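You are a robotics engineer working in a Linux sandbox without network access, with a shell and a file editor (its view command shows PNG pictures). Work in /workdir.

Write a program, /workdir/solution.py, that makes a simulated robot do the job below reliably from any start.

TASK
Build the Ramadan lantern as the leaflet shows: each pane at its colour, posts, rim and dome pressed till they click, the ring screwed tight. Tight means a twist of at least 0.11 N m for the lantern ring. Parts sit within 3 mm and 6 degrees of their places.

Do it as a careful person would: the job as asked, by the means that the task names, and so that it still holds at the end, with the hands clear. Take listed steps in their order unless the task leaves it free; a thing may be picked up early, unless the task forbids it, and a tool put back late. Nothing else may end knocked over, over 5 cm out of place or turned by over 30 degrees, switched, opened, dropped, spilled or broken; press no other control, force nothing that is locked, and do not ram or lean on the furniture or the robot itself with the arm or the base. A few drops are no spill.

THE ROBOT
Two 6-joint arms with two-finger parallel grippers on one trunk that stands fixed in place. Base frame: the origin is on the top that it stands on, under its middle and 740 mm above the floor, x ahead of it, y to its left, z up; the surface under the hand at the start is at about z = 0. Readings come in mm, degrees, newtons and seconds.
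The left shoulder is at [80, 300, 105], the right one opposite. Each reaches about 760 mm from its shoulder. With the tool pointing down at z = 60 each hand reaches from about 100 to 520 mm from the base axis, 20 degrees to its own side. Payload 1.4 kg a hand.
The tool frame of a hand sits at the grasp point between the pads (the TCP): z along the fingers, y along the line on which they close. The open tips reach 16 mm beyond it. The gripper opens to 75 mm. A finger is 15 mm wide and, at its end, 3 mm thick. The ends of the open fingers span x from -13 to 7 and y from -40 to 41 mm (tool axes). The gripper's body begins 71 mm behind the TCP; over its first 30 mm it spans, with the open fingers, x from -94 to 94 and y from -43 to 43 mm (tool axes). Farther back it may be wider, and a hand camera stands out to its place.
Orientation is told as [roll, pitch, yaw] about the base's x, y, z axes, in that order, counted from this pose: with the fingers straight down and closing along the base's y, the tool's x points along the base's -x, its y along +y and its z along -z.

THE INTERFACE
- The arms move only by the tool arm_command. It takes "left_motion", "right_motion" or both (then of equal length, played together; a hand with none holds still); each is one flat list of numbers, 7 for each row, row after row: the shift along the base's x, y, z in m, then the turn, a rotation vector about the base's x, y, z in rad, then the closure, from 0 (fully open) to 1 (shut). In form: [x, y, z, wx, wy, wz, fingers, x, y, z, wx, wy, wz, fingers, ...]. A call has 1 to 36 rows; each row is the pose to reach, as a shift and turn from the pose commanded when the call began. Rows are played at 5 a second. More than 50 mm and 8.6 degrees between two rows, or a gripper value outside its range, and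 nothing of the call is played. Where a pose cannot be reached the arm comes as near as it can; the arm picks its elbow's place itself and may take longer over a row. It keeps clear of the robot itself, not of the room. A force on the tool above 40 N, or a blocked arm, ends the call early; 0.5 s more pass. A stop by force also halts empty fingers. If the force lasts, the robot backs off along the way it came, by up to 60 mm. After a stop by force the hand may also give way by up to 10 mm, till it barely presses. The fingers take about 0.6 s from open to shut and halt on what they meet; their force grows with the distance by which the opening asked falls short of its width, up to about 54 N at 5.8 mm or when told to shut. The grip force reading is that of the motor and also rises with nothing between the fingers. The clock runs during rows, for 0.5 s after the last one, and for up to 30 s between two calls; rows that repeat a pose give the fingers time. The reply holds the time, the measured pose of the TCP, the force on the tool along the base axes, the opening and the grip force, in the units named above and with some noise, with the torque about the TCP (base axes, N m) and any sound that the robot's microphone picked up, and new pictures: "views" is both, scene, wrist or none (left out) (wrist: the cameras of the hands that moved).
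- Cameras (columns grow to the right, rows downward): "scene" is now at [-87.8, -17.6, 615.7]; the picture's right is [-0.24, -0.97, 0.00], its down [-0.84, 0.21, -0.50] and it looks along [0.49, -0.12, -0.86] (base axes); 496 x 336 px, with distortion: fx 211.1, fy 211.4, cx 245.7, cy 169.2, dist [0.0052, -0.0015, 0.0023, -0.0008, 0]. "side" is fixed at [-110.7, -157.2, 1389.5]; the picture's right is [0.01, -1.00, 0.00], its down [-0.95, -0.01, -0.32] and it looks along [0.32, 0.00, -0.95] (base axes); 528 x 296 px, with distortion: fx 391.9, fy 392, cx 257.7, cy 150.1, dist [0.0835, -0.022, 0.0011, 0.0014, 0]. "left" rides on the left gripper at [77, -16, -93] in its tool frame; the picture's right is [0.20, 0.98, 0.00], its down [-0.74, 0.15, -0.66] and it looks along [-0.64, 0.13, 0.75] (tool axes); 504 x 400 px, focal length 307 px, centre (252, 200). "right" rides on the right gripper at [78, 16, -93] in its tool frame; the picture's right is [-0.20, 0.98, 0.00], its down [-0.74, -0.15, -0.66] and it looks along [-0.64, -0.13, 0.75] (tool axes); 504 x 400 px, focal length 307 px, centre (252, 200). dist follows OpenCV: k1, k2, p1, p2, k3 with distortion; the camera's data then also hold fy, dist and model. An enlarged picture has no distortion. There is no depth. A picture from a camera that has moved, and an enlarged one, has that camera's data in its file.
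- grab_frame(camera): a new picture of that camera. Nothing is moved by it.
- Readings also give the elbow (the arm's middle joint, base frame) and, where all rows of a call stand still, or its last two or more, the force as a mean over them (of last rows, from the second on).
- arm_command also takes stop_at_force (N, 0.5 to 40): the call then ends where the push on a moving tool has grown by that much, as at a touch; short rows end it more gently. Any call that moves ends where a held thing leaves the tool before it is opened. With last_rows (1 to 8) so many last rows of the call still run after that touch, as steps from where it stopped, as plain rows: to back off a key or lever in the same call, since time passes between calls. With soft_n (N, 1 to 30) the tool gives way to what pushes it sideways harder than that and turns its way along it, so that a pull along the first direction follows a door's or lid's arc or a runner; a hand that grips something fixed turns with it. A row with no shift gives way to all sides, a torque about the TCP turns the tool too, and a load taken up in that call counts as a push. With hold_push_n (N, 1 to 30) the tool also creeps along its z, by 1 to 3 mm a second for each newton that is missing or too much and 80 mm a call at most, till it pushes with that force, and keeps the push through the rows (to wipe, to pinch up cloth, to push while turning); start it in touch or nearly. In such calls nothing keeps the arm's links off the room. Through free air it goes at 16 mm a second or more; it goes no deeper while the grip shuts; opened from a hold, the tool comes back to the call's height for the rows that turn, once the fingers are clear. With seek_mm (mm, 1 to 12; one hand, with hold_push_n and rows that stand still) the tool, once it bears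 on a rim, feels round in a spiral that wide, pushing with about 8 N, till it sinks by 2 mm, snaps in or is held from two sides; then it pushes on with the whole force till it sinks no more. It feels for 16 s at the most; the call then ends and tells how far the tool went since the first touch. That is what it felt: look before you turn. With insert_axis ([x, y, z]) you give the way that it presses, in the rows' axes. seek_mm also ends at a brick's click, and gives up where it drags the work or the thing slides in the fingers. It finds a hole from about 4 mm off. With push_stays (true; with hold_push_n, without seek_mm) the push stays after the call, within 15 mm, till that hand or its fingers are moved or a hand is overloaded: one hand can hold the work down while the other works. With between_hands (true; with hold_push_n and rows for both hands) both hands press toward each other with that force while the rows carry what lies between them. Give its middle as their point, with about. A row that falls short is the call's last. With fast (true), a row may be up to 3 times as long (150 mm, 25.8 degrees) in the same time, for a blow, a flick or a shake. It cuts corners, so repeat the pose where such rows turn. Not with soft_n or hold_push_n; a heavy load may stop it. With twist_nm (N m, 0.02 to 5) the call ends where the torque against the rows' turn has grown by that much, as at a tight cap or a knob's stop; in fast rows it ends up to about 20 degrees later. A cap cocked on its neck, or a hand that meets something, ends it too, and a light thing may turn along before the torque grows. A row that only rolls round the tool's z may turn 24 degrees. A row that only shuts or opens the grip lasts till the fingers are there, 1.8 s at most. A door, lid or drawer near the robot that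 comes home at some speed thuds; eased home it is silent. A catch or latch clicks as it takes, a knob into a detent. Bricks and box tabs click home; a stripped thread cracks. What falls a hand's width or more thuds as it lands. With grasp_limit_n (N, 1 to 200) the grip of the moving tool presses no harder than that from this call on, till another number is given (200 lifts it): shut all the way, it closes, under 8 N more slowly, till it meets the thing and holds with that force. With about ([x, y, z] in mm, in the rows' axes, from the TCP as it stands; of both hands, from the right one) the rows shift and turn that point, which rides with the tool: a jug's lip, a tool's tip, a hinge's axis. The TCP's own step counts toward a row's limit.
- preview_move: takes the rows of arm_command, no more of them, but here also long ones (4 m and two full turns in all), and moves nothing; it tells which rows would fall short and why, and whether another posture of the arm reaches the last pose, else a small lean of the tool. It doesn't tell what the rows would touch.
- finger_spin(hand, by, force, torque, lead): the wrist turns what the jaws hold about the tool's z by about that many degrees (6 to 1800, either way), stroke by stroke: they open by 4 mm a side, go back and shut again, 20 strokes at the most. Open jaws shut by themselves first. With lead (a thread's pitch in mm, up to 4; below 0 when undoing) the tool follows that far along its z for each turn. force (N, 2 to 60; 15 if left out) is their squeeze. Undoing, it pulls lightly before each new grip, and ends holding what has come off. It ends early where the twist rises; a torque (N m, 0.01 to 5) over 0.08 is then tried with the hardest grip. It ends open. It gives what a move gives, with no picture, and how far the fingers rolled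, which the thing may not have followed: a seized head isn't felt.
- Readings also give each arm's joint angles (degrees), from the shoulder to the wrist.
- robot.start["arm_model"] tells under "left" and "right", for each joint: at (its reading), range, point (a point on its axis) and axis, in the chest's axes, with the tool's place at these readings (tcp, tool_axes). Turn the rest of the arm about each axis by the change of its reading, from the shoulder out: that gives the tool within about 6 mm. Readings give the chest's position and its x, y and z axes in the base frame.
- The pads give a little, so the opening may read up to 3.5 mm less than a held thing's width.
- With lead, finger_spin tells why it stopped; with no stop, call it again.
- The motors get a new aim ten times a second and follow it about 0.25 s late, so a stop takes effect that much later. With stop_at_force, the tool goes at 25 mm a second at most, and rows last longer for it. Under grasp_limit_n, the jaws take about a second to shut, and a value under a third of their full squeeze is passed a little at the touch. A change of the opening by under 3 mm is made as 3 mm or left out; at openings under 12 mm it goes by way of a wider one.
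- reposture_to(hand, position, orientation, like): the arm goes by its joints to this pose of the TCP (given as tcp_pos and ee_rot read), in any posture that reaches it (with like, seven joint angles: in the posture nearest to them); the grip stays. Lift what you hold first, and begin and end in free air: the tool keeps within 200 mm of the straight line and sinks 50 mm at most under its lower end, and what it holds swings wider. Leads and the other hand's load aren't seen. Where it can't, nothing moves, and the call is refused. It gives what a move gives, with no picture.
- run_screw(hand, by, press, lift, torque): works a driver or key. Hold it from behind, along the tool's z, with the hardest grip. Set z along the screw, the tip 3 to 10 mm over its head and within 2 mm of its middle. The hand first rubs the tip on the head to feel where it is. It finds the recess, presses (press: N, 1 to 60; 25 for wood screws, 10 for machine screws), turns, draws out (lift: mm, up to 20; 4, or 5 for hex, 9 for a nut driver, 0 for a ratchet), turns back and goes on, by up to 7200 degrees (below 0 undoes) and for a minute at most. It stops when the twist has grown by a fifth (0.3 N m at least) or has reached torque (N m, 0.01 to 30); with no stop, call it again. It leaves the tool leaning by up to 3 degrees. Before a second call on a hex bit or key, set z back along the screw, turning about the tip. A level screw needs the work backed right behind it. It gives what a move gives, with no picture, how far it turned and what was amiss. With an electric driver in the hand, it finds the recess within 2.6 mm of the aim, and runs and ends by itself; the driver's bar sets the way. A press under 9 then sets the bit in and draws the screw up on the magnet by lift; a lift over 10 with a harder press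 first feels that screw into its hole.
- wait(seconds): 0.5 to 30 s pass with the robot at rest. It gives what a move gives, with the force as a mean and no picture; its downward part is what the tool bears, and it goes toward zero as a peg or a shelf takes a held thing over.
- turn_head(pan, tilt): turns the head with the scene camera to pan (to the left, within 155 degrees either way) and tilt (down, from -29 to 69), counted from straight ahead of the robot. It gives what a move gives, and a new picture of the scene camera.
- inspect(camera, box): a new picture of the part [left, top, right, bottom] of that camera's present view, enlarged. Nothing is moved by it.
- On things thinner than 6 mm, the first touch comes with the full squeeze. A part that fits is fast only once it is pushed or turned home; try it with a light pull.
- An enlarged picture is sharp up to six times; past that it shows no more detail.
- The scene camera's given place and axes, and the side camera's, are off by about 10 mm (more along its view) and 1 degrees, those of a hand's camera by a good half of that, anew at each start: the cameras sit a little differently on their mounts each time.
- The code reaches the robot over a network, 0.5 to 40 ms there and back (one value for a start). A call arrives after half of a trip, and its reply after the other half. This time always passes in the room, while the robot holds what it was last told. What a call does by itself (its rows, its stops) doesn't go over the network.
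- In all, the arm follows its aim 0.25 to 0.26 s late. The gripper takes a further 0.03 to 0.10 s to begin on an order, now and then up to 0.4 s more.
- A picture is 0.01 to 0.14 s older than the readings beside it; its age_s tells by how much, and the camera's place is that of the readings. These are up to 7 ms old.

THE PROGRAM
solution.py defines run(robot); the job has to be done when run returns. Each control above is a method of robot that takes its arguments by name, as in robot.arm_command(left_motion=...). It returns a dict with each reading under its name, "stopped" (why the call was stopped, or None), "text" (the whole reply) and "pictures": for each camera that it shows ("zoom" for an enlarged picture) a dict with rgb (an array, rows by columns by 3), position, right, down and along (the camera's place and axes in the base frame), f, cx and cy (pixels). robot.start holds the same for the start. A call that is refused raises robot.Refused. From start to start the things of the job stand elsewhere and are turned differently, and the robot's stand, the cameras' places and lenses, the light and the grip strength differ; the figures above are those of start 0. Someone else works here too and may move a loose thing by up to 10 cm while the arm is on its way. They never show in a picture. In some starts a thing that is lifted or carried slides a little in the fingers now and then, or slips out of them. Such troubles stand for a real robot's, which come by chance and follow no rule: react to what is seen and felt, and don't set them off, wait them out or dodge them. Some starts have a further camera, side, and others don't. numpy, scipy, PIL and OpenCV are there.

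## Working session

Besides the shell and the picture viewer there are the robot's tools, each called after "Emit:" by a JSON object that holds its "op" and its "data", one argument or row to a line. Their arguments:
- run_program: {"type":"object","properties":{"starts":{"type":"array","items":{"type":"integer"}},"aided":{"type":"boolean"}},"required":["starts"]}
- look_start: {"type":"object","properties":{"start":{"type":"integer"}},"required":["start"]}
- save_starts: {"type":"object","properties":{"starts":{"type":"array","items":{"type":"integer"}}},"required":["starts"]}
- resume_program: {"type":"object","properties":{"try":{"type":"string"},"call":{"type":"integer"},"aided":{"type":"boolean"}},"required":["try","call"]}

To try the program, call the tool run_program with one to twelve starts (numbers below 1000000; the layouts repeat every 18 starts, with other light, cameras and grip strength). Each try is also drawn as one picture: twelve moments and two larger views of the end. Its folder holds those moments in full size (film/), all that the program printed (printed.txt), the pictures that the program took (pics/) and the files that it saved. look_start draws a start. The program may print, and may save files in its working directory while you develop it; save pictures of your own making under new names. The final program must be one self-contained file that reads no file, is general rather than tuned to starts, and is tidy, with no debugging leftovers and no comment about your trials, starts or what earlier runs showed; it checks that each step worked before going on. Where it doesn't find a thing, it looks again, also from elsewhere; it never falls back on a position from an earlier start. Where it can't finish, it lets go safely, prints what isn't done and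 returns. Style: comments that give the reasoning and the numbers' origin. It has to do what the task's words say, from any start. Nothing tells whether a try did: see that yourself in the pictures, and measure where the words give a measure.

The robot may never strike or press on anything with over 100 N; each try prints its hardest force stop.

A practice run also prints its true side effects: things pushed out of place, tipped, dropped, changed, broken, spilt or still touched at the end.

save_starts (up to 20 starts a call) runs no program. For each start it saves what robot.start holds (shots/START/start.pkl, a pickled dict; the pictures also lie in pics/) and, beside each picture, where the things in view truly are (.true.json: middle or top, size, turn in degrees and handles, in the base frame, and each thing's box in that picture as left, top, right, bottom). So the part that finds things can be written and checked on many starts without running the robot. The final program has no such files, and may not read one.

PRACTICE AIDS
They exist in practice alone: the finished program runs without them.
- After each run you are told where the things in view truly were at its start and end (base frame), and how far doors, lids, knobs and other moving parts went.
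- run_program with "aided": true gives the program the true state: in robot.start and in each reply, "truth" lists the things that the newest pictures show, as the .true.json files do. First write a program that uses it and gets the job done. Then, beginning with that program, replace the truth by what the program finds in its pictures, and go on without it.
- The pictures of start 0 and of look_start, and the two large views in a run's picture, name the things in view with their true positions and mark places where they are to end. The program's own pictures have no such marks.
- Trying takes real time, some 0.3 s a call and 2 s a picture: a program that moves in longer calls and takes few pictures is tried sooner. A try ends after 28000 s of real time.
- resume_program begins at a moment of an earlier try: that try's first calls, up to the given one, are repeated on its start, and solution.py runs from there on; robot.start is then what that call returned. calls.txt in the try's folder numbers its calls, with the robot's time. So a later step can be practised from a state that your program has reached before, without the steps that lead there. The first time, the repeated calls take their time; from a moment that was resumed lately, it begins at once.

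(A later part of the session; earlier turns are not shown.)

Emit:
{"op": "resume_program", "data": {
  "try": "017_start12",
  "call": 60,
  "aided": true
}}

```text
start 12: the program ran to its end; ended at 297 s after 20 calls; force stops 0; side effects: fl base is still touched; picture: runs/019_start12/film.png
truly, at the start (base frame, mm): lantern base middle [335.0, -110.0, 19.0], turned -87.0 degrees; lantern candle middle [337.0, 400.0, 29.0], turned -149.0 degrees; red pane middle [461.0, 346.0, 56.0], turned 10.0 degrees; green pane middle [475.0, 268.0, 56.0], turned 10.0 degrees; blue pane middle [488.0, 189.0, 56.0], turned 10.0 degrees; red pane middle [468.0, 307.0, 56.0], turned 10.0 degrees; green pane middle [481.0, 228.0, 56.0], turned 10.0 degrees; blue pane middle [495.0, 149.0, 56.0], turned 10.0 degrees; lantern crown middle [174.0, -211.0, 6.0], turned -109.0 degrees; lantern post middle [452.0, 92.0, 54.0], turned -92.0 degrees; lantern post middle [451.0, 52.0, 54.0], turned -92.0 degrees; lantern post middle [449.0, 12.0, 54.0], turned -92.0 degrees; lantern post middle [448.0, -28.0, 54.0], turned -92.0 degrees; lantern post middle [447.0, -68.0, 54.0], turned -92.0 degrees; lantern post middle [445.0, -108.0, 54.0], turned -92.0 degrees; lantern rim middle [295.0, 138.0, 8.0], turned 111.0 degrees
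truly, at the end (base frame, mm): lantern base middle [335.0, -109.0, 19.0], turned -88.0 degrees; lantern candle middle [337.0, 400.0, 29.0], turned -149.0 degrees; red pane middle [461.0, 346.0, 56.0], turned 10.0 degrees; green pane middle [475.0, 268.0, 56.0], turned 10.0 degrees; blue pane middle [488.0, 189.0, 56.0], turned 10.0 degrees; red pane middle [468.0, 307.0, 56.0], turned 10.0 degrees; green pane middle [481.0, 228.0, 56.0], turned 10.0 degrees; blue pane middle [495.0, 149.0, 56.0], turned 10.0 degrees; lantern crown middle [174.0, -211.0, 6.0], turned -109.0 degrees; lantern post middle [452.0, 92.0, 54.0], turned -92.0 degrees; lantern post middle [451.0, 52.0, 54.0], turned -92.0 degrees; lantern post middle [449.0, 12.0, 54.0], turned -92.0 degrees; lantern post middle [448.0, -28.0, 54.0], turned -92.0 degrees; lantern post middle [447.0, -68.0, 54.0], turned -92.0 degrees; lantern post middle [445.0, -108.0, 54.0], turned -92.0 degrees; lantern rim middle [295.0, 138.0, 8.0], turned 111.0 degrees
real 69 sim 297 calls 80 arm 53 pics 6
```

```bash
cd /workdir/runs/019_start12; cut -c1-220 log.txt | tail -19
```

```text
c67 lifted 51.60 
c68 lift 0 [ 0.57 -0.3 0.08 0.11 0.15 -0.01] -0.08 [-1.8, -1.2, -4.4] [-1.73, -1.53, -3.7] 
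c68   aim-read [ 0.16 -0.66 -0.97 0.47 -0.08 -0.43] [2.18 3.36 7.51] [0. 0. 0. 0. 0. 0.] [41.68 25.96 92.12 61.13 -3.06 -3.89] 51.60 
c69 base [ 338.8 -109.69 -0.29 0.03 0.27 -87.34] [-1.1 -0.49 0.26 -0.68 0.76 -0.16] 0.82 #3
c70 lift 3 [ 1.09 -0.01 -0.15 0.08 0.25 -0.05] 0.14 [-2.4, -1.3, -3.8] [-2.22, -0.3, -4.22] 
c70   aim-read [-0.04 -1.23 -1.41 1.15 -0.06 -0.41] [ 2.88 2.37 12.78] [ 0. -0.95 -0.6 0.14 -0.1 0. ] [41.48 25.82 92.09 61.3 -3.06 -3.88] 51.30 
c71 base [ 338.04 -109.89 -0.19 -0.59 0.24 -87.56] [-0.9 -0.79 -0.02 -1.13 0.74 -0.35] 0.83 #4
c72 lift 6 [-2.09 0.02 -4.1 -0.01 -0.18 0.13] 4.12 [-0.6, 2.1, -3.8] [-2.02, 1.4, -4.7] 
c72   aim-read [-0.34 -1.92 -0.75 1.37 -0.55 -0.19] [ 2.13 -2.77 14.49] [ 0. -1.89 -1.19 0.28 -0.2 0. ] [41.39 25.79 90.97 61.95 -3.1 -4. ] 49.90 
c73 base [ 338.79 -109.51 1.57 -2.69 0.19 -88.63] [ 0.53 -2.54 -1.97 -3.62 0.43 -1.25] 0.82 #5
c74 lift 9 [-1.98 0.16 -5.04 0.02 -0.48 0.16] 5.06 [1.6, 2.6, -6.0] [0.62, 3.5, -5.33] 
c74   aim-read [-0.44 -2.26 -0.32 1.87 -0.88 0.53] [ 0.45 -7.02 15.11] [ 0. -2.87 -1.81 0.4 -0.3 0.01] [41.44 25.39 91.3 61.72 -3.22 -3.95] 49.60 
c75 base [ 338.59 -109.24 2.17 -3.01 0.34 -88.75] [ 0.72 -2.88 -2.25 -4.13 0.38 -1.39] 0.83 #6
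c76 lift 12 [-1.49 0.2 -4.47 -0.03 -0.35 0.17] 4.49 [0.0, 1.3, -1.9] [-0.43, 1.32, -2.26] 
c76   aim-read [-0.43 -2.12 -0.73 2.87 -1.57 0.54] [-0.03 -9.98 16.58] [ 0. -3.83 -2.43 0.52 -0.4 0.01] [41.43 25.44 91.23 61.85 -3.21 -3.93] 49.60 
c77 base [ 338.05 -109.59 1.55 -3.14 0.21 -88.76] [ 0.77 -2.87 -2.3 -4.18 0.33 -1.41] 0.82 #7
c78 lift 15 [-1.37 0.07 -4.24 -0.09 -0.3 0.08] 4.25 [-0.4, 1.3, -3.4] [-0.12, 2.0, -2.97] 
c78   aim-read [-0.39 -2.58 -1.19 3.74 -2.25 0.42] [ 0.29 -11.94 21.51] [ 0. -4.77 -3.03 0.65 -0.5 0.02] [41.39 25.39 91.23 61.89 -3.21 -3.8 ] 49.60 
c79 base [ 337.97 -109.72 1.3 -3.26 0.19 -88.71] [ 0.79 -2.92 -2.31 -4.24 0.3 -1.4 ] 0.81 #8
```

```bash
cd /workdir; wc -l dev/*.py; cat build.sh
```

```text
  155 dev/arm.py
   67 dev/body.py
  159 dev/cell.py
   64 dev/dbg.py
   65 dev/dv.py
  155 dev/geo.py
   65 dev/kin.py
   55 dev/makers.py
   62 dev/parts.py
  129 dev/room.py
  300 dev/see.py
  157 dev/skills.py
   29 dev/t1.py
   40 dev/t10.py
   47 dev/t11.py
   16 dev/t12.py
   33 dev/t2.py
   19 dev/t3.py
   44 dev/t4.py
   24 dev/t5.py
   11 dev/t6.py
   26 dev/t7.py
   13 dev/t8.py
   28 dev/t9.py
   24 dev/tcom.py
   52 dev/x0.py
   34 dev/x1.py
 1873 total
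#!/bin/sh
cd /workdir/dev; cat "$@" > ../solution.py; python3 -m pyflakes ../solution.py 2>/dev/null; python3 -m py_compile ../solution.py
```

```bash
cd /workdir; cat dev/geo.py dev/arm.py
```

```text
import functools
import math

import cv2
import numpy as np
from scipy.sparse.csgraph import dijkstra
from scipy.spatial import ConvexHull
from scipy.spatial.distance import cdist
from scipy.spatial.transform import Rotation as Rot

# ---------------------------------------------------------------- poses (mm, degrees, 4 x 4 matrices)

X, Y, Z = np.eye(3)


def shifted(x=0.0, y=0.0, z=0.0):
    T = np.zeros(np.broadcast(x, y, z).shape + (4, 4)) + np.eye(4)
    T[..., 0, 3], T[..., 1, 3], T[..., 2, 3] = x, y, z
    return T


def about(i, j, degrees):
    a = np.radians(degrees)
    T = np.zeros(np.shape(a) + (4, 4)) + np.eye(4)
    T[..., i, i] = T[..., j, j] = np.cos(a)
    T[..., j, i] = np.sin(a)
    T[..., i, j] = -T[..., j, i]
    return T


def rx(a):
    return about(1, 2, a)


def ry(a):
    return about(2, 0, a)


def rz(a):
    return about(0, 1, a)


def pose(R=None, p=(0, 0, 0)):
    T = shifted(*p)
    if R is not None:
        T[:3, :3] = R[:3, :3]
    return T


def inv(T):
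    return pose(T[:3, :3].T, -T[:3, :3].T @ T[:3, 3])


def apply(T, P):
    return np.asarray(P, float) @ T[:3, :3].T + T[:3, 3]


def turn(w):
    return Rot.from_rotvec(w).as_matrix()


def turn_between(A, B):
    """Rotation vector (rad, base axes) that takes the axes of A to those of B."""
    return Rot.from_matrix(B[:3, :3] @ A[:3, :3].T).as_rotvec()


def small(x):
    """The pose of a shift (mm) and a rotation vector (degrees)."""
    return pose(turn(np.radians(x[3:6])), x[:3])


def sixes(T):
    return np.r_[T[:3, 3], Rot.from_matrix(T[:3, :3]).as_rotvec(degrees=True)]


def norm(v):
    return float(np.linalg.norm(v))


def unit(v):
    return np.asarray(v, float) / max(norm(v), 1e-12)


def wrap(a, period=360.0):
    return (a + period / 2) % period - period / 2


def heading(v):
    return math.degrees(math.atan2(v[1], v[0]))


def angle(a, b):
    return math.degrees(math.acos(np.clip(unit(a) @ unit(b), -1, 1)))


def ramp(x, lo, hi):
    return np.clip((x - lo) / (hi - lo), 0, 1)


# ---------------------------------------------------------------- the arms' kinematics
# Lengths and ranges are those of robot.start["arm_model"]. The angles are counted so that both arms
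# share one chain: turn, shoulder, elbow, wrist pitch, wrist lean (0 in mid range) and roll.

SIDE = {'left': 1.0, 'right': -1.0}
LIMITS = np.array([[-148, 148], [-88, 118], [20, 175], [-88, 88], [-88, 88], [-118, 118.0]])
DOWN = ry(180.0)
WRIST = np.array([-44.0, 0.0, -166.3])
UPPER, FORE, FORE_RISE, DROP = 264.0, 245.0, 60.0, 74.0


def links(hand, q):
    """The frames of the six links; the last one is the tool's. q may be a stack of postures."""
    q = np.asarray(q, float)
    a = shifted(60, 300 * SIDE[hand], 105) @ rz(q[..., 0])
    b = a @ shifted(20) @ ry(q[..., 1])
    c = b @ shifted(z=UPPER) @ ry(q[..., 2])
    d = c @ shifted(-FORE_RISE, 0, FORE) @ ry(q[..., 3])
    e = d @ shifted(z=DROP) @ DOWN @ rx(q[..., 4])
    return a, b, c, d, e, e @ rz(q[..., 5]) @ DOWN @ shifted(*-WRIST)


def fk(hand, q):
    return links(hand, q)[5]


def ik(hand, T):
    """Joint angles for a tool pose or a stack of them; out of reach the elbow comes out beyond its range."""
    w = T[..., :3, 3] + T[..., :3, :3] @ WRIST - [60, 300 * SIDE[hand], 105]
    q1 = np.degrees(np.arctan2(w[..., 1], w[..., 0]))
    M = rz(-q1) @ T @ DOWN
    pitch = np.arctan2(M[..., 0, 2], M[..., 2, 2])
    r = np.hypot(w[..., 0], w[..., 1]) - 20 + DROP * np.sin(pitch)
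    h = w[..., 2] + DROP * np.cos(pitch)
    fore = math.hypot(FORE, FORE_RISE)
    bend = np.arccos(np.clip((r * r + h * h - UPPER ** 2 - fore ** 2) / (2 * UPPER * fore), -1, 1))
    q2 = np.arctan2(r, h) - np.arctan2(fore * np.sin(bend), UPPER + fore * np.cos(bend))
    q3 = bend + math.atan2(FORE_RISE, FORE)
    rest = [q2, q3, math.pi + pitch - q2 - q3, np.arcsin(np.clip(-M[..., 1, 2], -1, 1)),
            np.arctan2(M[..., 1, 0], M[..., 1, 1])]
    return np.stack([q1] + [np.degrees(a) for a in rest], -1)


def margin(q):
    return np.minimum(q - LIMITS[:, 0], LIMITS[:, 1] - q).min(-1)


def jacobian(hand, q):
    """Shift of the TCP (mm) and turn of the tool (rad) for one radian of each joint."""
    frames = links(hand, q)
    tcp = frames[5][:3, 3]
    axes = [frames[0][:3, 2]] + [f[:3, 1] for f in frames[1:4]] + [frames[4][:3, 0], frames[4][:3, 2]]
    points = [f[:3, 3] for f in frames[:5]] + [frames[4][:3, 3]]
    return np.array([np.r_[np.cross(a, tcp - p), a] for a, p in zip(axes, points)]).T


# ---------------------------------------------------------------- driving a soft arm
# Both figures were read off the arm: the stiffness from how far it trails under a known push, the
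# friction from how far a command has to reverse before a joint follows.

STIFFNESS = np.array([80.0, 80, 80, 10, 10, 10])        # N m per rad
FRICTION = np.array([0.3, 0.5, 0.55, 0.45, 0.42, 0.35])     # degrees
# What is wrong with an arm's readings, as first guess and spread: each joint's offset and play
# (degrees), its flex (degrees per N m), and the camera's seat (mm, degrees).
ERRORS = np.r_[[0.0] * 6, [0.13] * 6, [0, 0.07, 0.03, 0.4, 0.6, 0], [0.0] * 6]
SPREAD = np.r_[[1.5] * 3, [3.0] * 3, [0.08] * 6, [0.01, 0.04, 0.04, 0.2, 0.2, 0.2], [6.0] * 3, [1.0] * 3]
MASSES = ((1, 1.2, (0, 0, 170)), (2, 0.9, (-50, 0, 140)), (3, 0.45, (0, 0, 60)), (5, 0.9, (-35, 0, -110)))


def torques(hand, q, link, point, force):
    """The torque (N m) at each joint from a force (N) on a point of this link."""
    frames = links(hand, q)
    at = frames[link] @ np.r_[point, 1.0]
    return np.stack([np.sum(f[..., :3, axis] * np.cross(at[..., :3] - f[..., :3, 3], force), -1) * (j <= link)
                     for j, (f, axis) in enumerate(zip(frames[:5] + frames[4:5], (2, 1, 1, 1, 0, 2)))], -1) / 1000


def weight_torques(hand, q):
    return sum(torques(hand, q, link, point, -9.81 * mass * Z) for link, mass, point in MASSES)


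def misreading(errors, lag, load):
    """True minus read joint angles; lag (-1 to 1) tells to which side each joint's play is taken up."""
    return errors[:6] - errors[6:12] * lag + errors[12:18] * load


def camera_pose(pic):
    return pose(Rot.from_matrix(np.array([pic['right'], pic['down'], pic['along']]).T).as_matrix(), pic['position'])


class Arm:
    """One arm. All poses and joint angles that go in or come out are true ones, not readings."""

    def __init__(self, cell, hand):
        self.cell, self.hand, self.other = cell, hand, None
        self.errors, self.slack = ERRORS.copy(), 20.0
        self.lag, self.side, self.sag = np.zeros((3, 6))
        self.closure, self.held, self.grip, self.push = 0.0, None, None, np.zeros(6)
        self.take(cell.robot.start)
        self.aim = fk(hand, self.q)
        self.mount = inv(self.aim) @ camera_pose(cell.robot.start['pictures'][hand])

    def take(self, reply):
        roll, pitch, yaw = reply[self.hand + '_ee_rot']
        self.q = ik(self.hand, shifted(*reply[self.hand + '_tcp_pos']) @ rz(yaw) @ ry(pitch) @ rx(roll) @ DOWN)
        self.width = float(reply[self.hand + '_width'])

    @property
    def joints(self):
        return self.q + misreading(self.errors, self.lag, weight_torques(self.hand, self.q) - self.push)

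    @property
    def T(self):
        return fk(self.hand, self.joints)

    def camera(self, joints, errors=None):
        return fk(self.hand, joints) @ self.mount @ small((self.errors if errors is None else errors)[18:])

    def margin(self, joints):
        return margin(joints - self.errors[:6])

    def load(self):
        return np.c_[apply(self.grip, self.held.skin), np.zeros(len(self.held.skin))] if self.held else None

    def balls(self):
        centres, radii = arm_balls(self.hand, self.joints, self.width, self.load())
        return centres[0], radii + self.slack

    def follow(self, path, push=0.0, rest=3, touching=False, **options):
        """Play a path of postures, one to a row, and return what the microphone heard.

        The command runs ahead of each joint by its friction and by the sag that was last seen in free air.
        push holds joint torques to exert, for all rows or for each: it is asked for as a lead on the springs."""
        path = np.atleast_2d(path)
        push = np.broadcast_to(push, path.shape)
        sides = [self.side]
        for step in np.diff(np.vstack([self.joints, path]), axis=0):
            sides.append(np.clip(sides[-1] + step / 0.08, -1, 1))
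        sides = np.array(sides[1:])
        reads = path - misreading(self.errors, sides, weight_torques(self.hand, path) - push)
        orders = reads + FRICTION * sides + self.sag + np.degrees(push / STIFFNESS)
        orders = np.clip(orders, LIMITS[:, 0] + 0.5, LIMITS[:, 1] - 0.5)
        rows = [ik(self.hand, self.aim)]
        for order in orders:
            parts = int(stride(self.hand, np.array([rows[-1], order]))[0] / 40) + 1
            rows += list(np.linspace(rows[-1], order, parts + 1)[1:])
        rows = fk(self.hand, np.array(rows[1:] + rows[-1:] * rest))
        before, heard = self.q, ''
        for batch in np.array_split(rows, math.ceil(len(rows) / 36)):
            motion = [float(x) for T in batch for x in
                      (*(T[:3, 3] - self.aim[:3, 3]) / 1000, *turn_between(self.aim, T), self.closure)]
            reply = self.cell.call('arm_command', **{self.hand + '_motion': motion}, **options)
            heard += sounds(reply)
            self.aim = fk(self.hand, self.q) if reply['stopped'] else batch[-1]
            if reply['stopped']:
                self.push = np.zeros(6)
                raise Trouble('the %s arm was stopped: %s' % (self.hand, reply['stopped']))
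        # The motors went along the plan, bent so that it ends where they were read; the play trails them.
        went = reads + (self.q - reads[-1]) * np.linspace(0, 1, len(reads) + 1)[1:, None]
        for step in np.diff(np.vstack([before, went]), axis=0):
            self.lag = np.clip(self.lag + step / np.maximum(self.errors[6:12], 0.03), -1, 1)
        self.side, self.push = sides[-1], push[-1]
        if not touching:
            self.sag = np.clip(orders[-1] - self.q - FRICTION * self.side, -3, 3)
        return heard

    def travel(self, goal):
        """Go to a posture or pose by a free way, slowly where it is tight and at the way's corners."""
        goal = goal if goal.ndim == 1 else ik(self.hand, goal)
        if self.margin(goal) < 0:
            raise Trouble('the %s arm cannot reach its goal' % self.hand)
        way, path = route(self, goal), []
        for a, b in zip(way, way[1:]):
            postures, along = leg(self.hand, a, b, 6.0)
            speed = np.minimum(0.6 * clearance(self, postures), 0.7 * np.minimum(along, along[-1] - along))
            rows = np.r_[0, np.cumsum(np.diff(along) / np.clip(speed[1:] + 5, 6, 36))]
            share = np.interp(np.linspace(0, rows[-1], int(rows[-1]) + 2)[1:], rows, np.linspace(0, 1, len(rows)))
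            path += list(a + share[:, None] * (b - a))
        return self.follow(path)

    def line(self, *goals, step=5.0, **options):
        """Move the tool straight from pose to pose, so many mm to a row."""
        poses = [self.T]
        for goal in goals:
            start = poses[-1]
            shift, spin = goal[:3, 3] - start[:3, 3], turn_between(start, goal)
            n = int(max(norm(shift), 100 * norm(spin)) / step) + 1
            poses += [pose(turn(spin * k / n) @ start[:3, :3], start[:3, 3] + shift * k / n) for k in range(1, n + 1)]
        path = ik(self.hand, np.array(poses[1:]))
        if self.margin(path).min() < -2:
            raise Trouble('the %s arm cannot follow a straight line there' % self.hand)
        return self.follow(path, **options)

    def settle(self, goal, point=(0, 0, 0), within=0.7, tries=4):
        """Correct in free air until this point of the tool is where the goal pose has it."""
        for _ in range(tries):
            if norm(apply(self.T, point) - apply(goal, point)) < within:
                break
            self.line(goal)

    def fingers(self, opening, touching=True, **options):
        """Set the opening (mm; 0 is the full squeeze) while the arm's command stays as it is."""
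        self.closure = float(np.clip(1 - opening / FULL_OPENING, 0, 1))
        motion = [0.0] * 6 + [self.closure]
        return sounds(self.cell.call('arm_command', **{self.hand + '_motion': motion * 4}, **options))


def sounds(reply):
    return ' '.join(str(value) for name, value in reply.items() if 'sound' in name or 'heard' in name)
```

```bash
cd /workdir; cat dev/see.py dev/body.py dev/parts.py
```

```text
# ---------------------------------------------------------------- shapes

def circle(r, z, n=36, phase=0.0):
    a = np.radians(np.arange(n) * 360.0 / n + phase)
    return np.stack([r * np.cos(a), r * np.sin(a), np.full(n, float(z))], 1)


def lathe(profile, n=36):
    return np.vstack([circle(r, z, n) for r, z in profile])


def block(x, y, z):
    return np.array([[a, b, c] for a in x for b in y for c in z], float)


class Piece:
    """A convex lump of one colour or, given a normal, a flat patch on a lump's surface.

    A rough piece covers what lies behind it, but its outline is not good enough to measure by."""

    def __init__(self, colour, points, normal=None, rough=False):
        self.colour, self.points, self.normal, self.rough = colour, np.asarray(points, float), normal, rough

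    def placed(self, T):
        normal = None if self.normal is None else T[:3, :3] @ self.normal
        return Piece(self.colour, apply(T, self.points), normal, self.rough)

    def faces(self):
        return np.unique(ConvexHull(self.points).equations.round(5), axis=0)

    def hides(self, eye, points, grow):
        """Whether the lump, grown by so many mm, lies between the eye and each of the points."""
        height = self.faces[:, :3] @ eye + self.faces[:, 3] - grow
        rate = (points - eye) @ self.faces[:, :3].T
        t = -height / np.where(rate == 0, 1e-9, rate)
        enter = np.where(rate < 0, t, 0).max(1)
        return enter < np.minimum(np.where(rate >= 0, t, 1).min(1), 1)

    def gap(self, points):
        """How far the points (3 x n) are from the lump at least."""
        return np.maximum((self.faces[:, :3] @ points + self.faces[:, 3:]).max(0), box_gap(points, self.points))


def box_gap(points, cloud):
    beyond = np.maximum(cloud.min(0)[:, None] - points, points - cloud.max(0)[:, None])
    return np.sqrt(np.sum(np.maximum(beyond, 0) ** 2, 0)) + np.minimum(beyond.max(0), 0)


def hidden(eye, points, blockers, grow=1.0):
    """Which of the points this eye cannot see for the blockers, a list of (pieces, pose)."""
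    out = np.zeros(len(points), bool)
    for pieces, T in blockers:
        back = inv(T)
        origin, local = apply(back, eye), apply(back, points)
        for q in pieces:
            if q.normal is None:
                out |= q.hides(origin, local, grow)
    return out


# ---------------------------------------------------------------- pictures

def pale(u, v):
    return ramp(-np.abs(u - 0.08), -0.26, -0.17) * ramp(-np.abs(v - 0.1), -0.36, -0.25)


# How much a pixel looks like each material, from u = ln(R/G), v = ln(G/B) and l = ln(brightness), all
# counted from the table's own grey. Brass has u 0.3 and v 0.9, wood 0.3 and 0.45; wax and the walls
# are only 0.2 warmer (u + v) than the table, and the leaflet's paper 0.12.
MATERIALS = {
    'gold': lambda u, v, l: ramp(v + 0.4 * u, 0.38, 0.78) * ramp(u, -0.35, -0.1) * ramp(v - u, -0.5, -0.1),
    'brass': lambda u, v, l: ramp(v - 0.5 * u, 0.3, 0.55) * ramp(u, -0.35, -0.1),
    'wood': lambda u, v, l: ramp(u + v, 0.25, 0.6) * ramp(u, 0.05, 0.15) * ramp(-np.abs(v - u - 0.15), -0.6, -0.3),
    'red': lambda u, v, l: ramp(u - 0.6 * v, 0.1, 0.7),
    'green': lambda u, v, l: ramp(-u, -0.02, 0.5) * ramp(v, 0.05, 0.3),
    'blue': lambda u, v, l: ramp(-v - 0.4 * u, 0.12, 0.7),
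    'teal': lambda u, v, l: ramp(-u, 0.15, 0.5) * ramp(v, -0.5, -0.3) * ramp(-v, -0.45, -0.25),
    'wax': lambda u, v, l: ramp(u + v, -0.03, 0.2) * pale(u, v) * ramp(l, -1.1, -0.7),
    'white': lambda u, v, l: ramp(l, -0.3, 0.7) * pale(u, v),
    'paper': lambda u, v, l: ramp(u + v + 0.15 * l, 0.0, 0.16) * pale(u, v) * ramp(l, -0.8, -0.4),
    'gap': lambda u, v, l: 1 - MATERIALS['gold'](u, v, l),
    'bore': lambda u, v, l: 1 - MATERIALS['teal'](u, v, l) * ramp(l, -1.0, -0.4),
    'dark': lambda u, v, l: ramp(-l, -0.1, 1.1) * ramp(-np.abs(u) - np.abs(v), -0.8, -0.5),
}
TABLE_SPOTS = block(np.arange(80, 420, 10), np.arange(-400, 400, 10), (0,))


class View:
    """One picture with its camera; T is that camera's pose, and the arms in it are its blockers."""

    def __init__(self, pic, T, blockers=(), grey=(0.04, 0.05, 4.9)):
        self.place(T)
        self.blockers = list(blockers)
        self.f, self.c = float(pic['f']), np.array([pic['cx'], pic['cy']], float)
        self.rgb = cv2.GaussianBlur(np.asarray(pic['rgb'], np.float32), (0, 0), 0.8)
        self.h, self.w = self.rgb.shape[:2]
        logs = np.log(self.rgb + 3.0)
        uvl = np.dstack([logs[..., 0] - logs[..., 1], logs[..., 1] - logs[..., 2], logs.mean(2)])
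        spots = self.project(TABLE_SPOTS)
        spots = spots[self.inside(spots)]
        seen = sample(uvl, spots) if len(spots) else np.zeros((0, 3))
        seen = seen[(np.abs(seen[:, :2] - 0.05).max(1) < 0.17) & (seen[:, 2] > 4.35)]
        self.grey = np.median(seen, 0) if len(seen) > 40 else np.array(grey)
        self.uvl = (uvl - self.grey).astype(np.float16)
        self.maps = {}

    def place(self, T):
        self.T, self.o, self.R = T, T[:3, 3], T[:3, :3]

    def map(self, colour):
        if colour not in self.maps:
            self.maps[colour] = MATERIALS[colour](*np.moveaxis(self.uvl.astype(np.float32), 2, 0)).astype(np.float32)
        return self.maps[colour]

    def project(self, P):
        d = (np.asarray(P, float) - self.o) @ self.R
        return self.c + self.f * d[..., :2] / np.maximum(d[..., 2:], 1.0)

    def depth(self, P):
        return (np.asarray(P, float) - self.o) @ self.R[:, 2]

    def inside(self, uv, border=2):
        return (uv[..., 0] > border) & (uv[..., 0] < self.w - 1 - border) & \
               (uv[..., 1] > border) & (uv[..., 1] < self.h - 1 - border)

    def mask(self, clouds, grow=0):
        """Where the convex hulls of these point clouds lie in the picture."""
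        m = np.zeros((self.h, self.w), np.uint8)
        for P in clouds:
            P = P[self.depth(P) > 5]
            if len(P) > 2:
                hull = cv2.convexHull(np.clip(self.project(P), -2e4, 2e4).astype(np.float32))
                cv2.fillConvexPoly(m, np.round(hull * 8).astype(np.int32), 1, shift=3)
        if grow >= 1:
            k = 2 * int(grow) + 1
            m = cv2.dilate(m, cv2.getStructuringElement(cv2.MORPH_ELLIPSE, (k, k)))
        return m


def sample(image, uv):
    flat = np.asarray(uv, np.float32).reshape(-1, 2)
    grid = np.resize(flat, (len(flat) // 512 + 1, 512, 2))     # remap takes no side over 32767
    out = cv2.remap(image, grid[..., 0], grid[..., 1], cv2.INTER_LINEAR, borderMode=cv2.BORDER_REPLICATE)
    return out.reshape((-1,) + image.shape[2:])[:len(flat)].reshape(np.shape(uv)[:-1] + image.shape[2:])


def outline(view, model, T, blockers=(), spacing=5.0):
    """Points (in the part's frame) on the borders of the model's colours as this view sees them.

    Returns the points, their outward normals in the picture and their colours."""
    eye = apply(inv(T), view.o)
    pieces = [q for q in model if q.normal is None or q.normal @ unit(eye - q.points.mean(0)) > 0.1]
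    world = [apply(T, q.points) for q in pieces]
    own = {c: view.mask([P for q, P in zip(pieces, world) if q.colour == c]) for c in {q.colour for q in pieces}}
    patches = view.mask([P for q, P in zip(pieces, world) if q.normal is not None], 3)
    points, normals, colours = [np.zeros((0, 3))], [np.zeros((0, 2))], []
    for q, P in zip(pieces, world):
        depth = view.depth(P)
        if q.rough or depth.min() < 8:
            continue
        uv = view.project(P)
        ring = cv2.convexHull(uv.astype(np.float32), returnPoints=False).ravel()
        nxt = np.roll(ring, -1)
        side = uv[nxt] - uv[ring]
        length = np.maximum(np.linalg.norm(side, axis=1), 1e-9)
        ends = np.cumsum(length)
        step = np.clip(ends[-1] / 24, 2.0, max(spacing, ends[-1] / 2000))
        s = np.arange(step / 2, ends[-1], step)
        k = np.searchsorted(ends, s)
        a = 1 - (ends[k] - s) / length[k]
        i, j = ring[k], nxt[k]
        b = (a * depth[i] / (a * depth[i] + (1 - a) * depth[j]))[:, None]
        at = uv[i] + a[:, None] * side[k]
        n = np.stack([side[k, 1], -side[k, 0]], 1) / length[k, None]
        n *= np.sign(np.sum(n * (at - uv.mean(0)), 1))[:, None]
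        keep = view.inside(at, 5)
        at, n, spots = at[keep], n[keep], ((1 - b) * q.points[i] + b * q.points[j])[keep]
        px, out = np.round(at).astype(int), np.round(at + 2.5 * n).astype(int)
        keep = own[q.colour][out[:, 1], out[:, 0]] == 0
        if q.normal is None:
            keep &= patches[px[:, 1], px[:, 0]] == 0
        points.append(spots[keep])
        normals.append(n[keep])
        colours += [q.colour] * int(keep.sum())
    points = np.vstack(points)
    keep = ~hidden(view.o, apply(T, points[:, :3]), view.blockers + list(blockers))
    keep &= ~hidden(eye, points[:, :3], [(model, np.eye(4))], -0.6)
    return points[keep], np.vstack(normals)[keep], np.array(colours, object)[keep]


def find_edges(view, uv, n, colours, reach):
    """Along each normal, how far off the material really ends (px), and how clearly (0 to 1)."""
    reach = int(math.ceil(reach))
    s = np.arange(-reach - 3, reach + 4)
    along = np.stack([-n[:, 1], n[:, 0]], 1)
    grid = uv[:, None, None] + s[None, :, None, None] * n[:, None, None] \
        + np.array([-1.5, 0, 1.5])[None, None, :, None] * along[:, None, None]
    m = np.zeros(grid.shape[:2], np.float32)
    for c in set(colours):
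        m[colours == c] = sample(view.map(c), grid[colours == c]).mean(2)
    step = (m[:, :-6] + m[:, 1:-5] + m[:, 2:-4] - m[:, 4:-2] - m[:, 5:-1] - m[:, 6:]) / 3
    step[~view.inside(grid[:, 3:-3, 1], 3)] = 0
    best = np.argmax(step * (1 - 0.4 * (s[3:-3] / reach) ** 2), 1)
    clear = step[np.arange(len(uv)), best]
    off = s[3:-3][best].astype(float)
    # The fine place comes from the plain colours, where blur is symmetric.
    t = np.arange(-4, 4.5, 0.5)
    for _ in range(2):
        rgb = sample(view.rgb, uv[:, None] + (off[:, None] + t)[..., None] * n[:, None])
        a, b = rgb[:, :3].mean(1), rgb[:, -3:].mean(1)
        share = np.einsum('ijk,ik->ij', rgb[:, 3:-3] - b[:, None], a - b) / (np.sum((a - b) ** 2, 1)[:, None] + 1e-3)
        off += np.clip(0.5 * (np.clip(share, 0, 1) - 0.5).sum(1), -1.0, 1.0)
    return off, clear


def best_shift(view, uv, n, colours, radius, blur):
    """The shift of the whole outline (px) at which most of it lies on its material's border."""
    step = max(1.0, blur / 1.5, radius / 30)
    g = np.arange(-radius, radius + step, step)
    shifts = np.stack(np.meshgrid(g, g), -1).reshape(-1, 2)
    score = np.zeros(len(shifts))
    every = max(1, len(uv) // 150)
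    uv, n, colours = uv[::every], n[::every], colours[::every]
    for c in set(colours):
        m = cv2.GaussianBlur(view.map(c), (0, 0), blur / 1.5)
        at, d = uv[colours == c][:, None] + shifts, blur * n[colours == c][:, None]
        score += np.clip(sample(m, at - d) - sample(m, at + d), 0, 1).sum(0)
    score *= 1 - 0.25 * np.sum(shifts ** 2, 1) / radius ** 2
    return shifts[np.argmax(score)]


class Fit:
    """A fitted pose, the share and number of outline points that lie on true edges, and its covariance."""

    def __init__(self, T, share, count, cov):
        self.T, self.share, self.count, self.cov = T, share, count, cov

    def good(self, share=0.5, count=25):
        return self.share >= share and self.count >= count


def fit(views, model, guess, shift=10.0, tilt=3.0, search=0.0, frame=None, blockers=(), reach=3.0):
    """Move the model from its guessed pose until its outline lies on the edges in the views.

    shift (mm) and tilt (degrees) tell how far the guess may be off, along and about the axes of frame (or
    else the model's own); search (mm) is how far to look for it as a whole, reach (mm) for each edge."""
    frame = guess if frame is None else frame
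    within = inv(frame) @ guess
    sigma = np.concatenate([np.broadcast_to(shift, 3), np.radians(np.broadcast_to(tilt, 3))])
    middle = np.vstack([q.points for q in model]).mean(0)
    scale = [v.f / max(v.depth(apply(guess, middle)), 60.0) for v in views]

    def posed(x):
        return frame @ pose(turn(x[3:]), x[:3]) @ within

    def solve(x, data, width):
        for _ in range(4):
            H, g = np.diag(sigma ** -2.0), -x / sigma ** 2
            T = posed(x)
            for view, spots, n, target, weight, k in data:
                P = apply(T, spots)
                d = (P - view.o) @ view.R
                r = np.sum((target - view.project(P)) * n, 1)
                dP = view.f / d[:, 2:] * (np.c_[n, -np.sum(n * d[:, :2], 1) / d[:, 2]] @ view.R.T) @ frame[:3, :3]
                J = np.c_[dP, np.cross(apply(within, spots) @ turn(x[3:]).T, dP)]
                # Neighbouring points share their errors, so each counts as if it were good to 1.5 px only,
                # or to 0.4 mm where that is more: the models are no better.
                w = weight / (1 + (r / max(0.6, width * k)) ** 2) ** 2 / max(1.5, 0.4 * k) ** 2
                H, g = H + J.T @ (J * w[:, None]), g + J.T @ (w * r)
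            dx = np.linalg.solve(H, g)
            x = np.r_[x[:3] + dx[:3], Rot.from_matrix(turn(dx[3:]) @ turn(x[3:])).as_rotvec()]
        return x, H

    x, H = np.zeros(6), np.diag(sigma ** -2.0)
    if search:
        view, k = views[0], scale[0]
        spots, n, colours = outline(view, model, guess, blockers)
        if len(spots) > 5:
            uv = view.project(apply(guess, spots))
            move = best_shift(view, uv, n, colours, search * k, max(1.5, 0.6 * reach * k))
            x, H = solve(x, [(view, spots, n, uv + move, 0.2, k)], 1e3)
    share, count = 0.0, 0
    for part in (1.0, 1.0, 0.6, 0.35, 0.2, 0.0):
        T, data, total, count = posed(x), [], 0, 0
        for view, k in zip(views, scale):
            spots, n, colours = outline(view, model, T, blockers)
            if len(spots):
                uv = view.project(apply(T, spots))
                off, clear = find_edges(view, uv, n, colours, max(3.0, reach * part * k))
                data.append((view, spots, n, uv + off[:, None] * n, ramp(clear, 0.1, 0.35), k))
                total += len(spots)
                count += int(np.sum((clear > 0.17) & (np.abs(off) < max(1.2, 0.4 * k))))
        x, H = solve(x, data, max(0.7 * reach * part, 0.25))
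        share = count / max(total, 1)
    return Fit(posed(x), share, count, np.linalg.inv(H))




# ---------------------------------------------------------------- the robot's own shape
# Measured in its pictures, in tool axes. A finger is a right-angled plate: its straight edge faces the
# camera at x = 7, its end is 12 mm wide at z = 16, and its far edge slopes away at about 45 degrees.

TIP = 16.0
FULL_OPENING = 75.0
CAMERA = {'left': np.array([77.0, -16.0, -93.0]), 'right': np.array([78.0, 16.0, -93.0])}


@functools.lru_cache(200)
def hand_model(opening):
    end = [(7, 0, TIP), (7, 2.8, TIP), (-4.6, 0, TIP), (-4.6, 2, TIP)]
    pad = [(7, 0, -7.7), (7, 6.85, -7.7), (-20.6, 0, -3), (-20.6, 2, -3)]
    neck = [(7, 2.4, -30), (7, 14, -30), (-46, 2.4, -30), (-46, 3, -30)]
    root = [(7, 3, -52), (7, 34, -52), (-92, 3, -42), (-92, 20, -52)]
    model = [Piece('dark', [(x, side * (y + opening / 2 + 0.1), z) for x, y, z in points], rough=rough)
             for side in (1, -1) for points, rough in ((end + pad, False), (pad + neck, False), (neck + root, True))]
    return model + [Piece('dark', block((-95, 12), (-43, 43), (-85, -48)), rough=True)]


# The rest of the arm as boxes for the pictures, and as balls (x, y, z, radius) for keeping clear.
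LINK_BOXES = [[Piece(None, block(*size), rough=True) for size in sizes] for sizes in (
    [((-60, 65), (-60, 60), (-105, 45))],
    [((-42, 42), (-48, 48), (-40, UPPER + 40))],
    [((-105, 40), (-58, 58), (-45, 90)), ((-100, -20), (-42, 42), (0, FORE + 40))],
    [((-82, 35), (-38, 38), (-30, 112))],
    [],
    [((-76, -12), (-32, 32), (-190, -85))])]
LINK_BALLS = [np.array(balls, float) for balls in (
    [(0, 0, -60, 58), (10, 0, 0, 60)],
    [(0, 0, z, 42) for z in (55, 110, 165, 215)],
    [(0, 0, 0, 58), (-55, 0, 35, 56)] + [(-60, 0, z, 42) for z in (95, 145, 195, 245)],
    [(-45, 0, 30, 36), (-47, 0, 76, 38), (0, 0, 45, 34)])]
TRUNK_BALLS, ARM_BALLS = sum(map(len, LINK_BALLS[:2])), sum(map(len, LINK_BALLS))


@functools.lru_cache(200)
def hand_balls(hand, opening):
    balls = []
    for z, thick, far in ((14.5, 3, -6), (10, 3.8, -10), (4.5, 4.8, -15), (-2, 6, -21), (-10, 8, -28),
                          (-20, 11, -37), (-31, 15, -52), (-44, 24, -92)):
        r = thick / 2
        balls += [(x, side * (opening / 2 + r), z, r) for x in np.linspace(7 - r, far + r, 5) for side in (1, -1)]
    balls += [(x, y, -68, 17) for x in (-78, -54, -30, -5) for y in (-26, 0, 26)]
    balls += [(x, y, -55, 5) for x in (-90, -66, -42, -18, 7) for y in (-38, 38)]
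    balls += [(x, y, -55, 5) for x in (-90, 7) for y in (-19, 0, 19)]
    balls += [(x, side * (opening / 2 + 16), -62, 12) for x in (-80, -42, -5) for side in (1, -1)]
    balls += [(-44, 0, z, 32) for z in (-105, -135, -165)]
    y = CAMERA[hand][1]
    return np.array(balls + [(5, y / 4, -112, 13), (30, y / 2, -110, 13), (55, y, -107, 13), (85, y, -102, 24)])


def arm_blockers(hand, q, opening):
    frames = links(hand, q)
    return list(zip(LINK_BOXES, frames)) + [(hand_model(round(opening)), frames[5])]


def arm_balls(hand, q, opening, load=None):
    """Centres (postures x balls x 3) and radii of the arm, the hand and, last, what it holds."""
    frames = links(hand, np.atleast_2d(q))
    tool = hand_balls(hand, round(opening))
    sets = LINK_BALLS + [tool if load is None else np.vstack([tool, load])]
    centres = [b[:, :3] @ np.swapaxes(T[:, :3, :3], 1, 2) + T[:, None, :3, 3]
               for b, T in zip(sets, frames[:4] + frames[5:])]
    return np.concatenate(centres, 1), np.concatenate([b[:, 3] for b in sets])


# ---------------------------------------------------------------- the lantern's parts
# All sizes (mm) were measured in enlarged pictures of the parts. Each part's origin is the middle of its
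# underside, and the corners of the six-sided ones lie on its x axis.

COLOURS = ('red', 'green', 'blue')
BASE_TOP, BASE_SIDE, WELL_FLOOR, WELL_SIDE = 30.4, 61.2, 16.3, 11.6     # the well is the candle's socket
SLOT_OUT, PIN_OUT, PIN_TOP = 48.9, 56.4, 38.0
PANE_HEIGHT, POST_HEIGHT, POST_PIN = 102.0, 90.0, 8.0
RIM_PLATE, COLLAR_TOP, COLLAR_OUT = 6.0, 16.0, 36.0
KNOB_TOP, STUD_TOP, CROWN_HEIGHT = 77.0, 98.0, 12.0
RING_LOOP = 32.4
RACK_PLACES = np.arange(100, -101, -40)
RACK_FLOOR = 5.0


def base_model(marks=()):
    model = [Piece('gold', lathe([(77, 0), (77, 5.8), (72.7, 16.4)], 6)),
             Piece('gold', lathe([(70.7, 16.4), (70.7, BASE_TOP)], 6))]
    for k, colour in enumerate(marks):
        model += [Piece(colour, block((52.85, 61.5), (-18, 18), (30.7,)), Z).placed(rz(60 * k + 30)),
                  Piece(colour, block((61.5,), (-18, 18), (18.6, 30.7)), X).placed(rz(60 * k + 30))]
    return model


def pane_model(colour):
    return [Piece(colour, block((-21, 21), (-2, 2), (0, PANE_HEIGHT)))]


def six_walls(outer, inner, bottom, top):
    return [Piece('gold', np.vstack([circle(r, z, 6, 60 * k)[:2] for r in (outer, inner) for z in (bottom, top)]))
            for k in range(6)]


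def dome_model():
    profile = np.array([(49.2, 12), (52.4, 18), (48.2, 32.6), (33.5, 48.4), (13.5, 61)])
    model = [Piece('gold', lathe([(49.2, 0), profile[0]], 6)), Piece('gold', lathe(profile, 6)),
             Piece('gold', lathe([(11.9, 61), (11.9, KNOB_TOP)])),
             Piece('gold', lathe([(2.8, KNOB_TOP), (2.8, STUD_TOP - 1), (1.8, STUD_TOP)], 16))]
    for band, size in ((1, 4.1), (2, 3.0)):     # a dark dot sits in the middle of each face of two bands
        low, high = (np.array([r * math.sqrt(0.75), 0, z]) for r, z in profile[band:band + 2])
        axes = np.array([Y, unit(high - low), np.cross(Y, unit(high - low))])
        dot = Piece('gap', circle(size, 0.3, 12) @ axes + (low + high) / 2, axes[2])
        model += [dot.placed(rz(30 + 60 * k)) for k in range(6)]
    return model


def ring_model():
    tube = apply(shifted(15.8) @ rx(90), circle(2.9, 0, 12))
    arc = Piece('gold', np.vstack([tube, apply(rz(15), tube)]))
    return [Piece('gold', lathe([(11.2, 0), (11.2, 11.4), (4, 17.4)], 24))] + \
        [arc.placed(shifted(z=RING_LOOP) @ rx(90) @ rz(15 * k)) for k in range(24)]


POST = [Piece('brass', lathe([(5.5, 0), (5.5, POST_HEIGHT)], 24)),
        Piece('brass', lathe([(2.3, POST_HEIGHT), (2.3, 95.5), (0.8, POST_HEIGHT + POST_PIN)], 12))]
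CANDLE = [Piece('wax', lathe([(11, 0), (11, 53)])), Piece('white', circle(11, 53), Z)]
RIM = six_walls(69.25, 40.25, 0, RIM_PLATE) + six_walls(42.8, 40.25, RIM_PLATE, COLLAR_TOP)
CROWN = [Piece('teal', lathe([(16, 0), (16, CROWN_HEIGHT)])), Piece('bore', circle(3.2, CROWN_HEIGHT, 16), Z)]
PANE_RACK = [Piece('wood', block((-32, 32), (-116.5, 116.5), (0, 22)))]
POST_RACK = [Piece('wood', block((-23.7, 23.7), (-118, 118), (0, 27.7)))]
```

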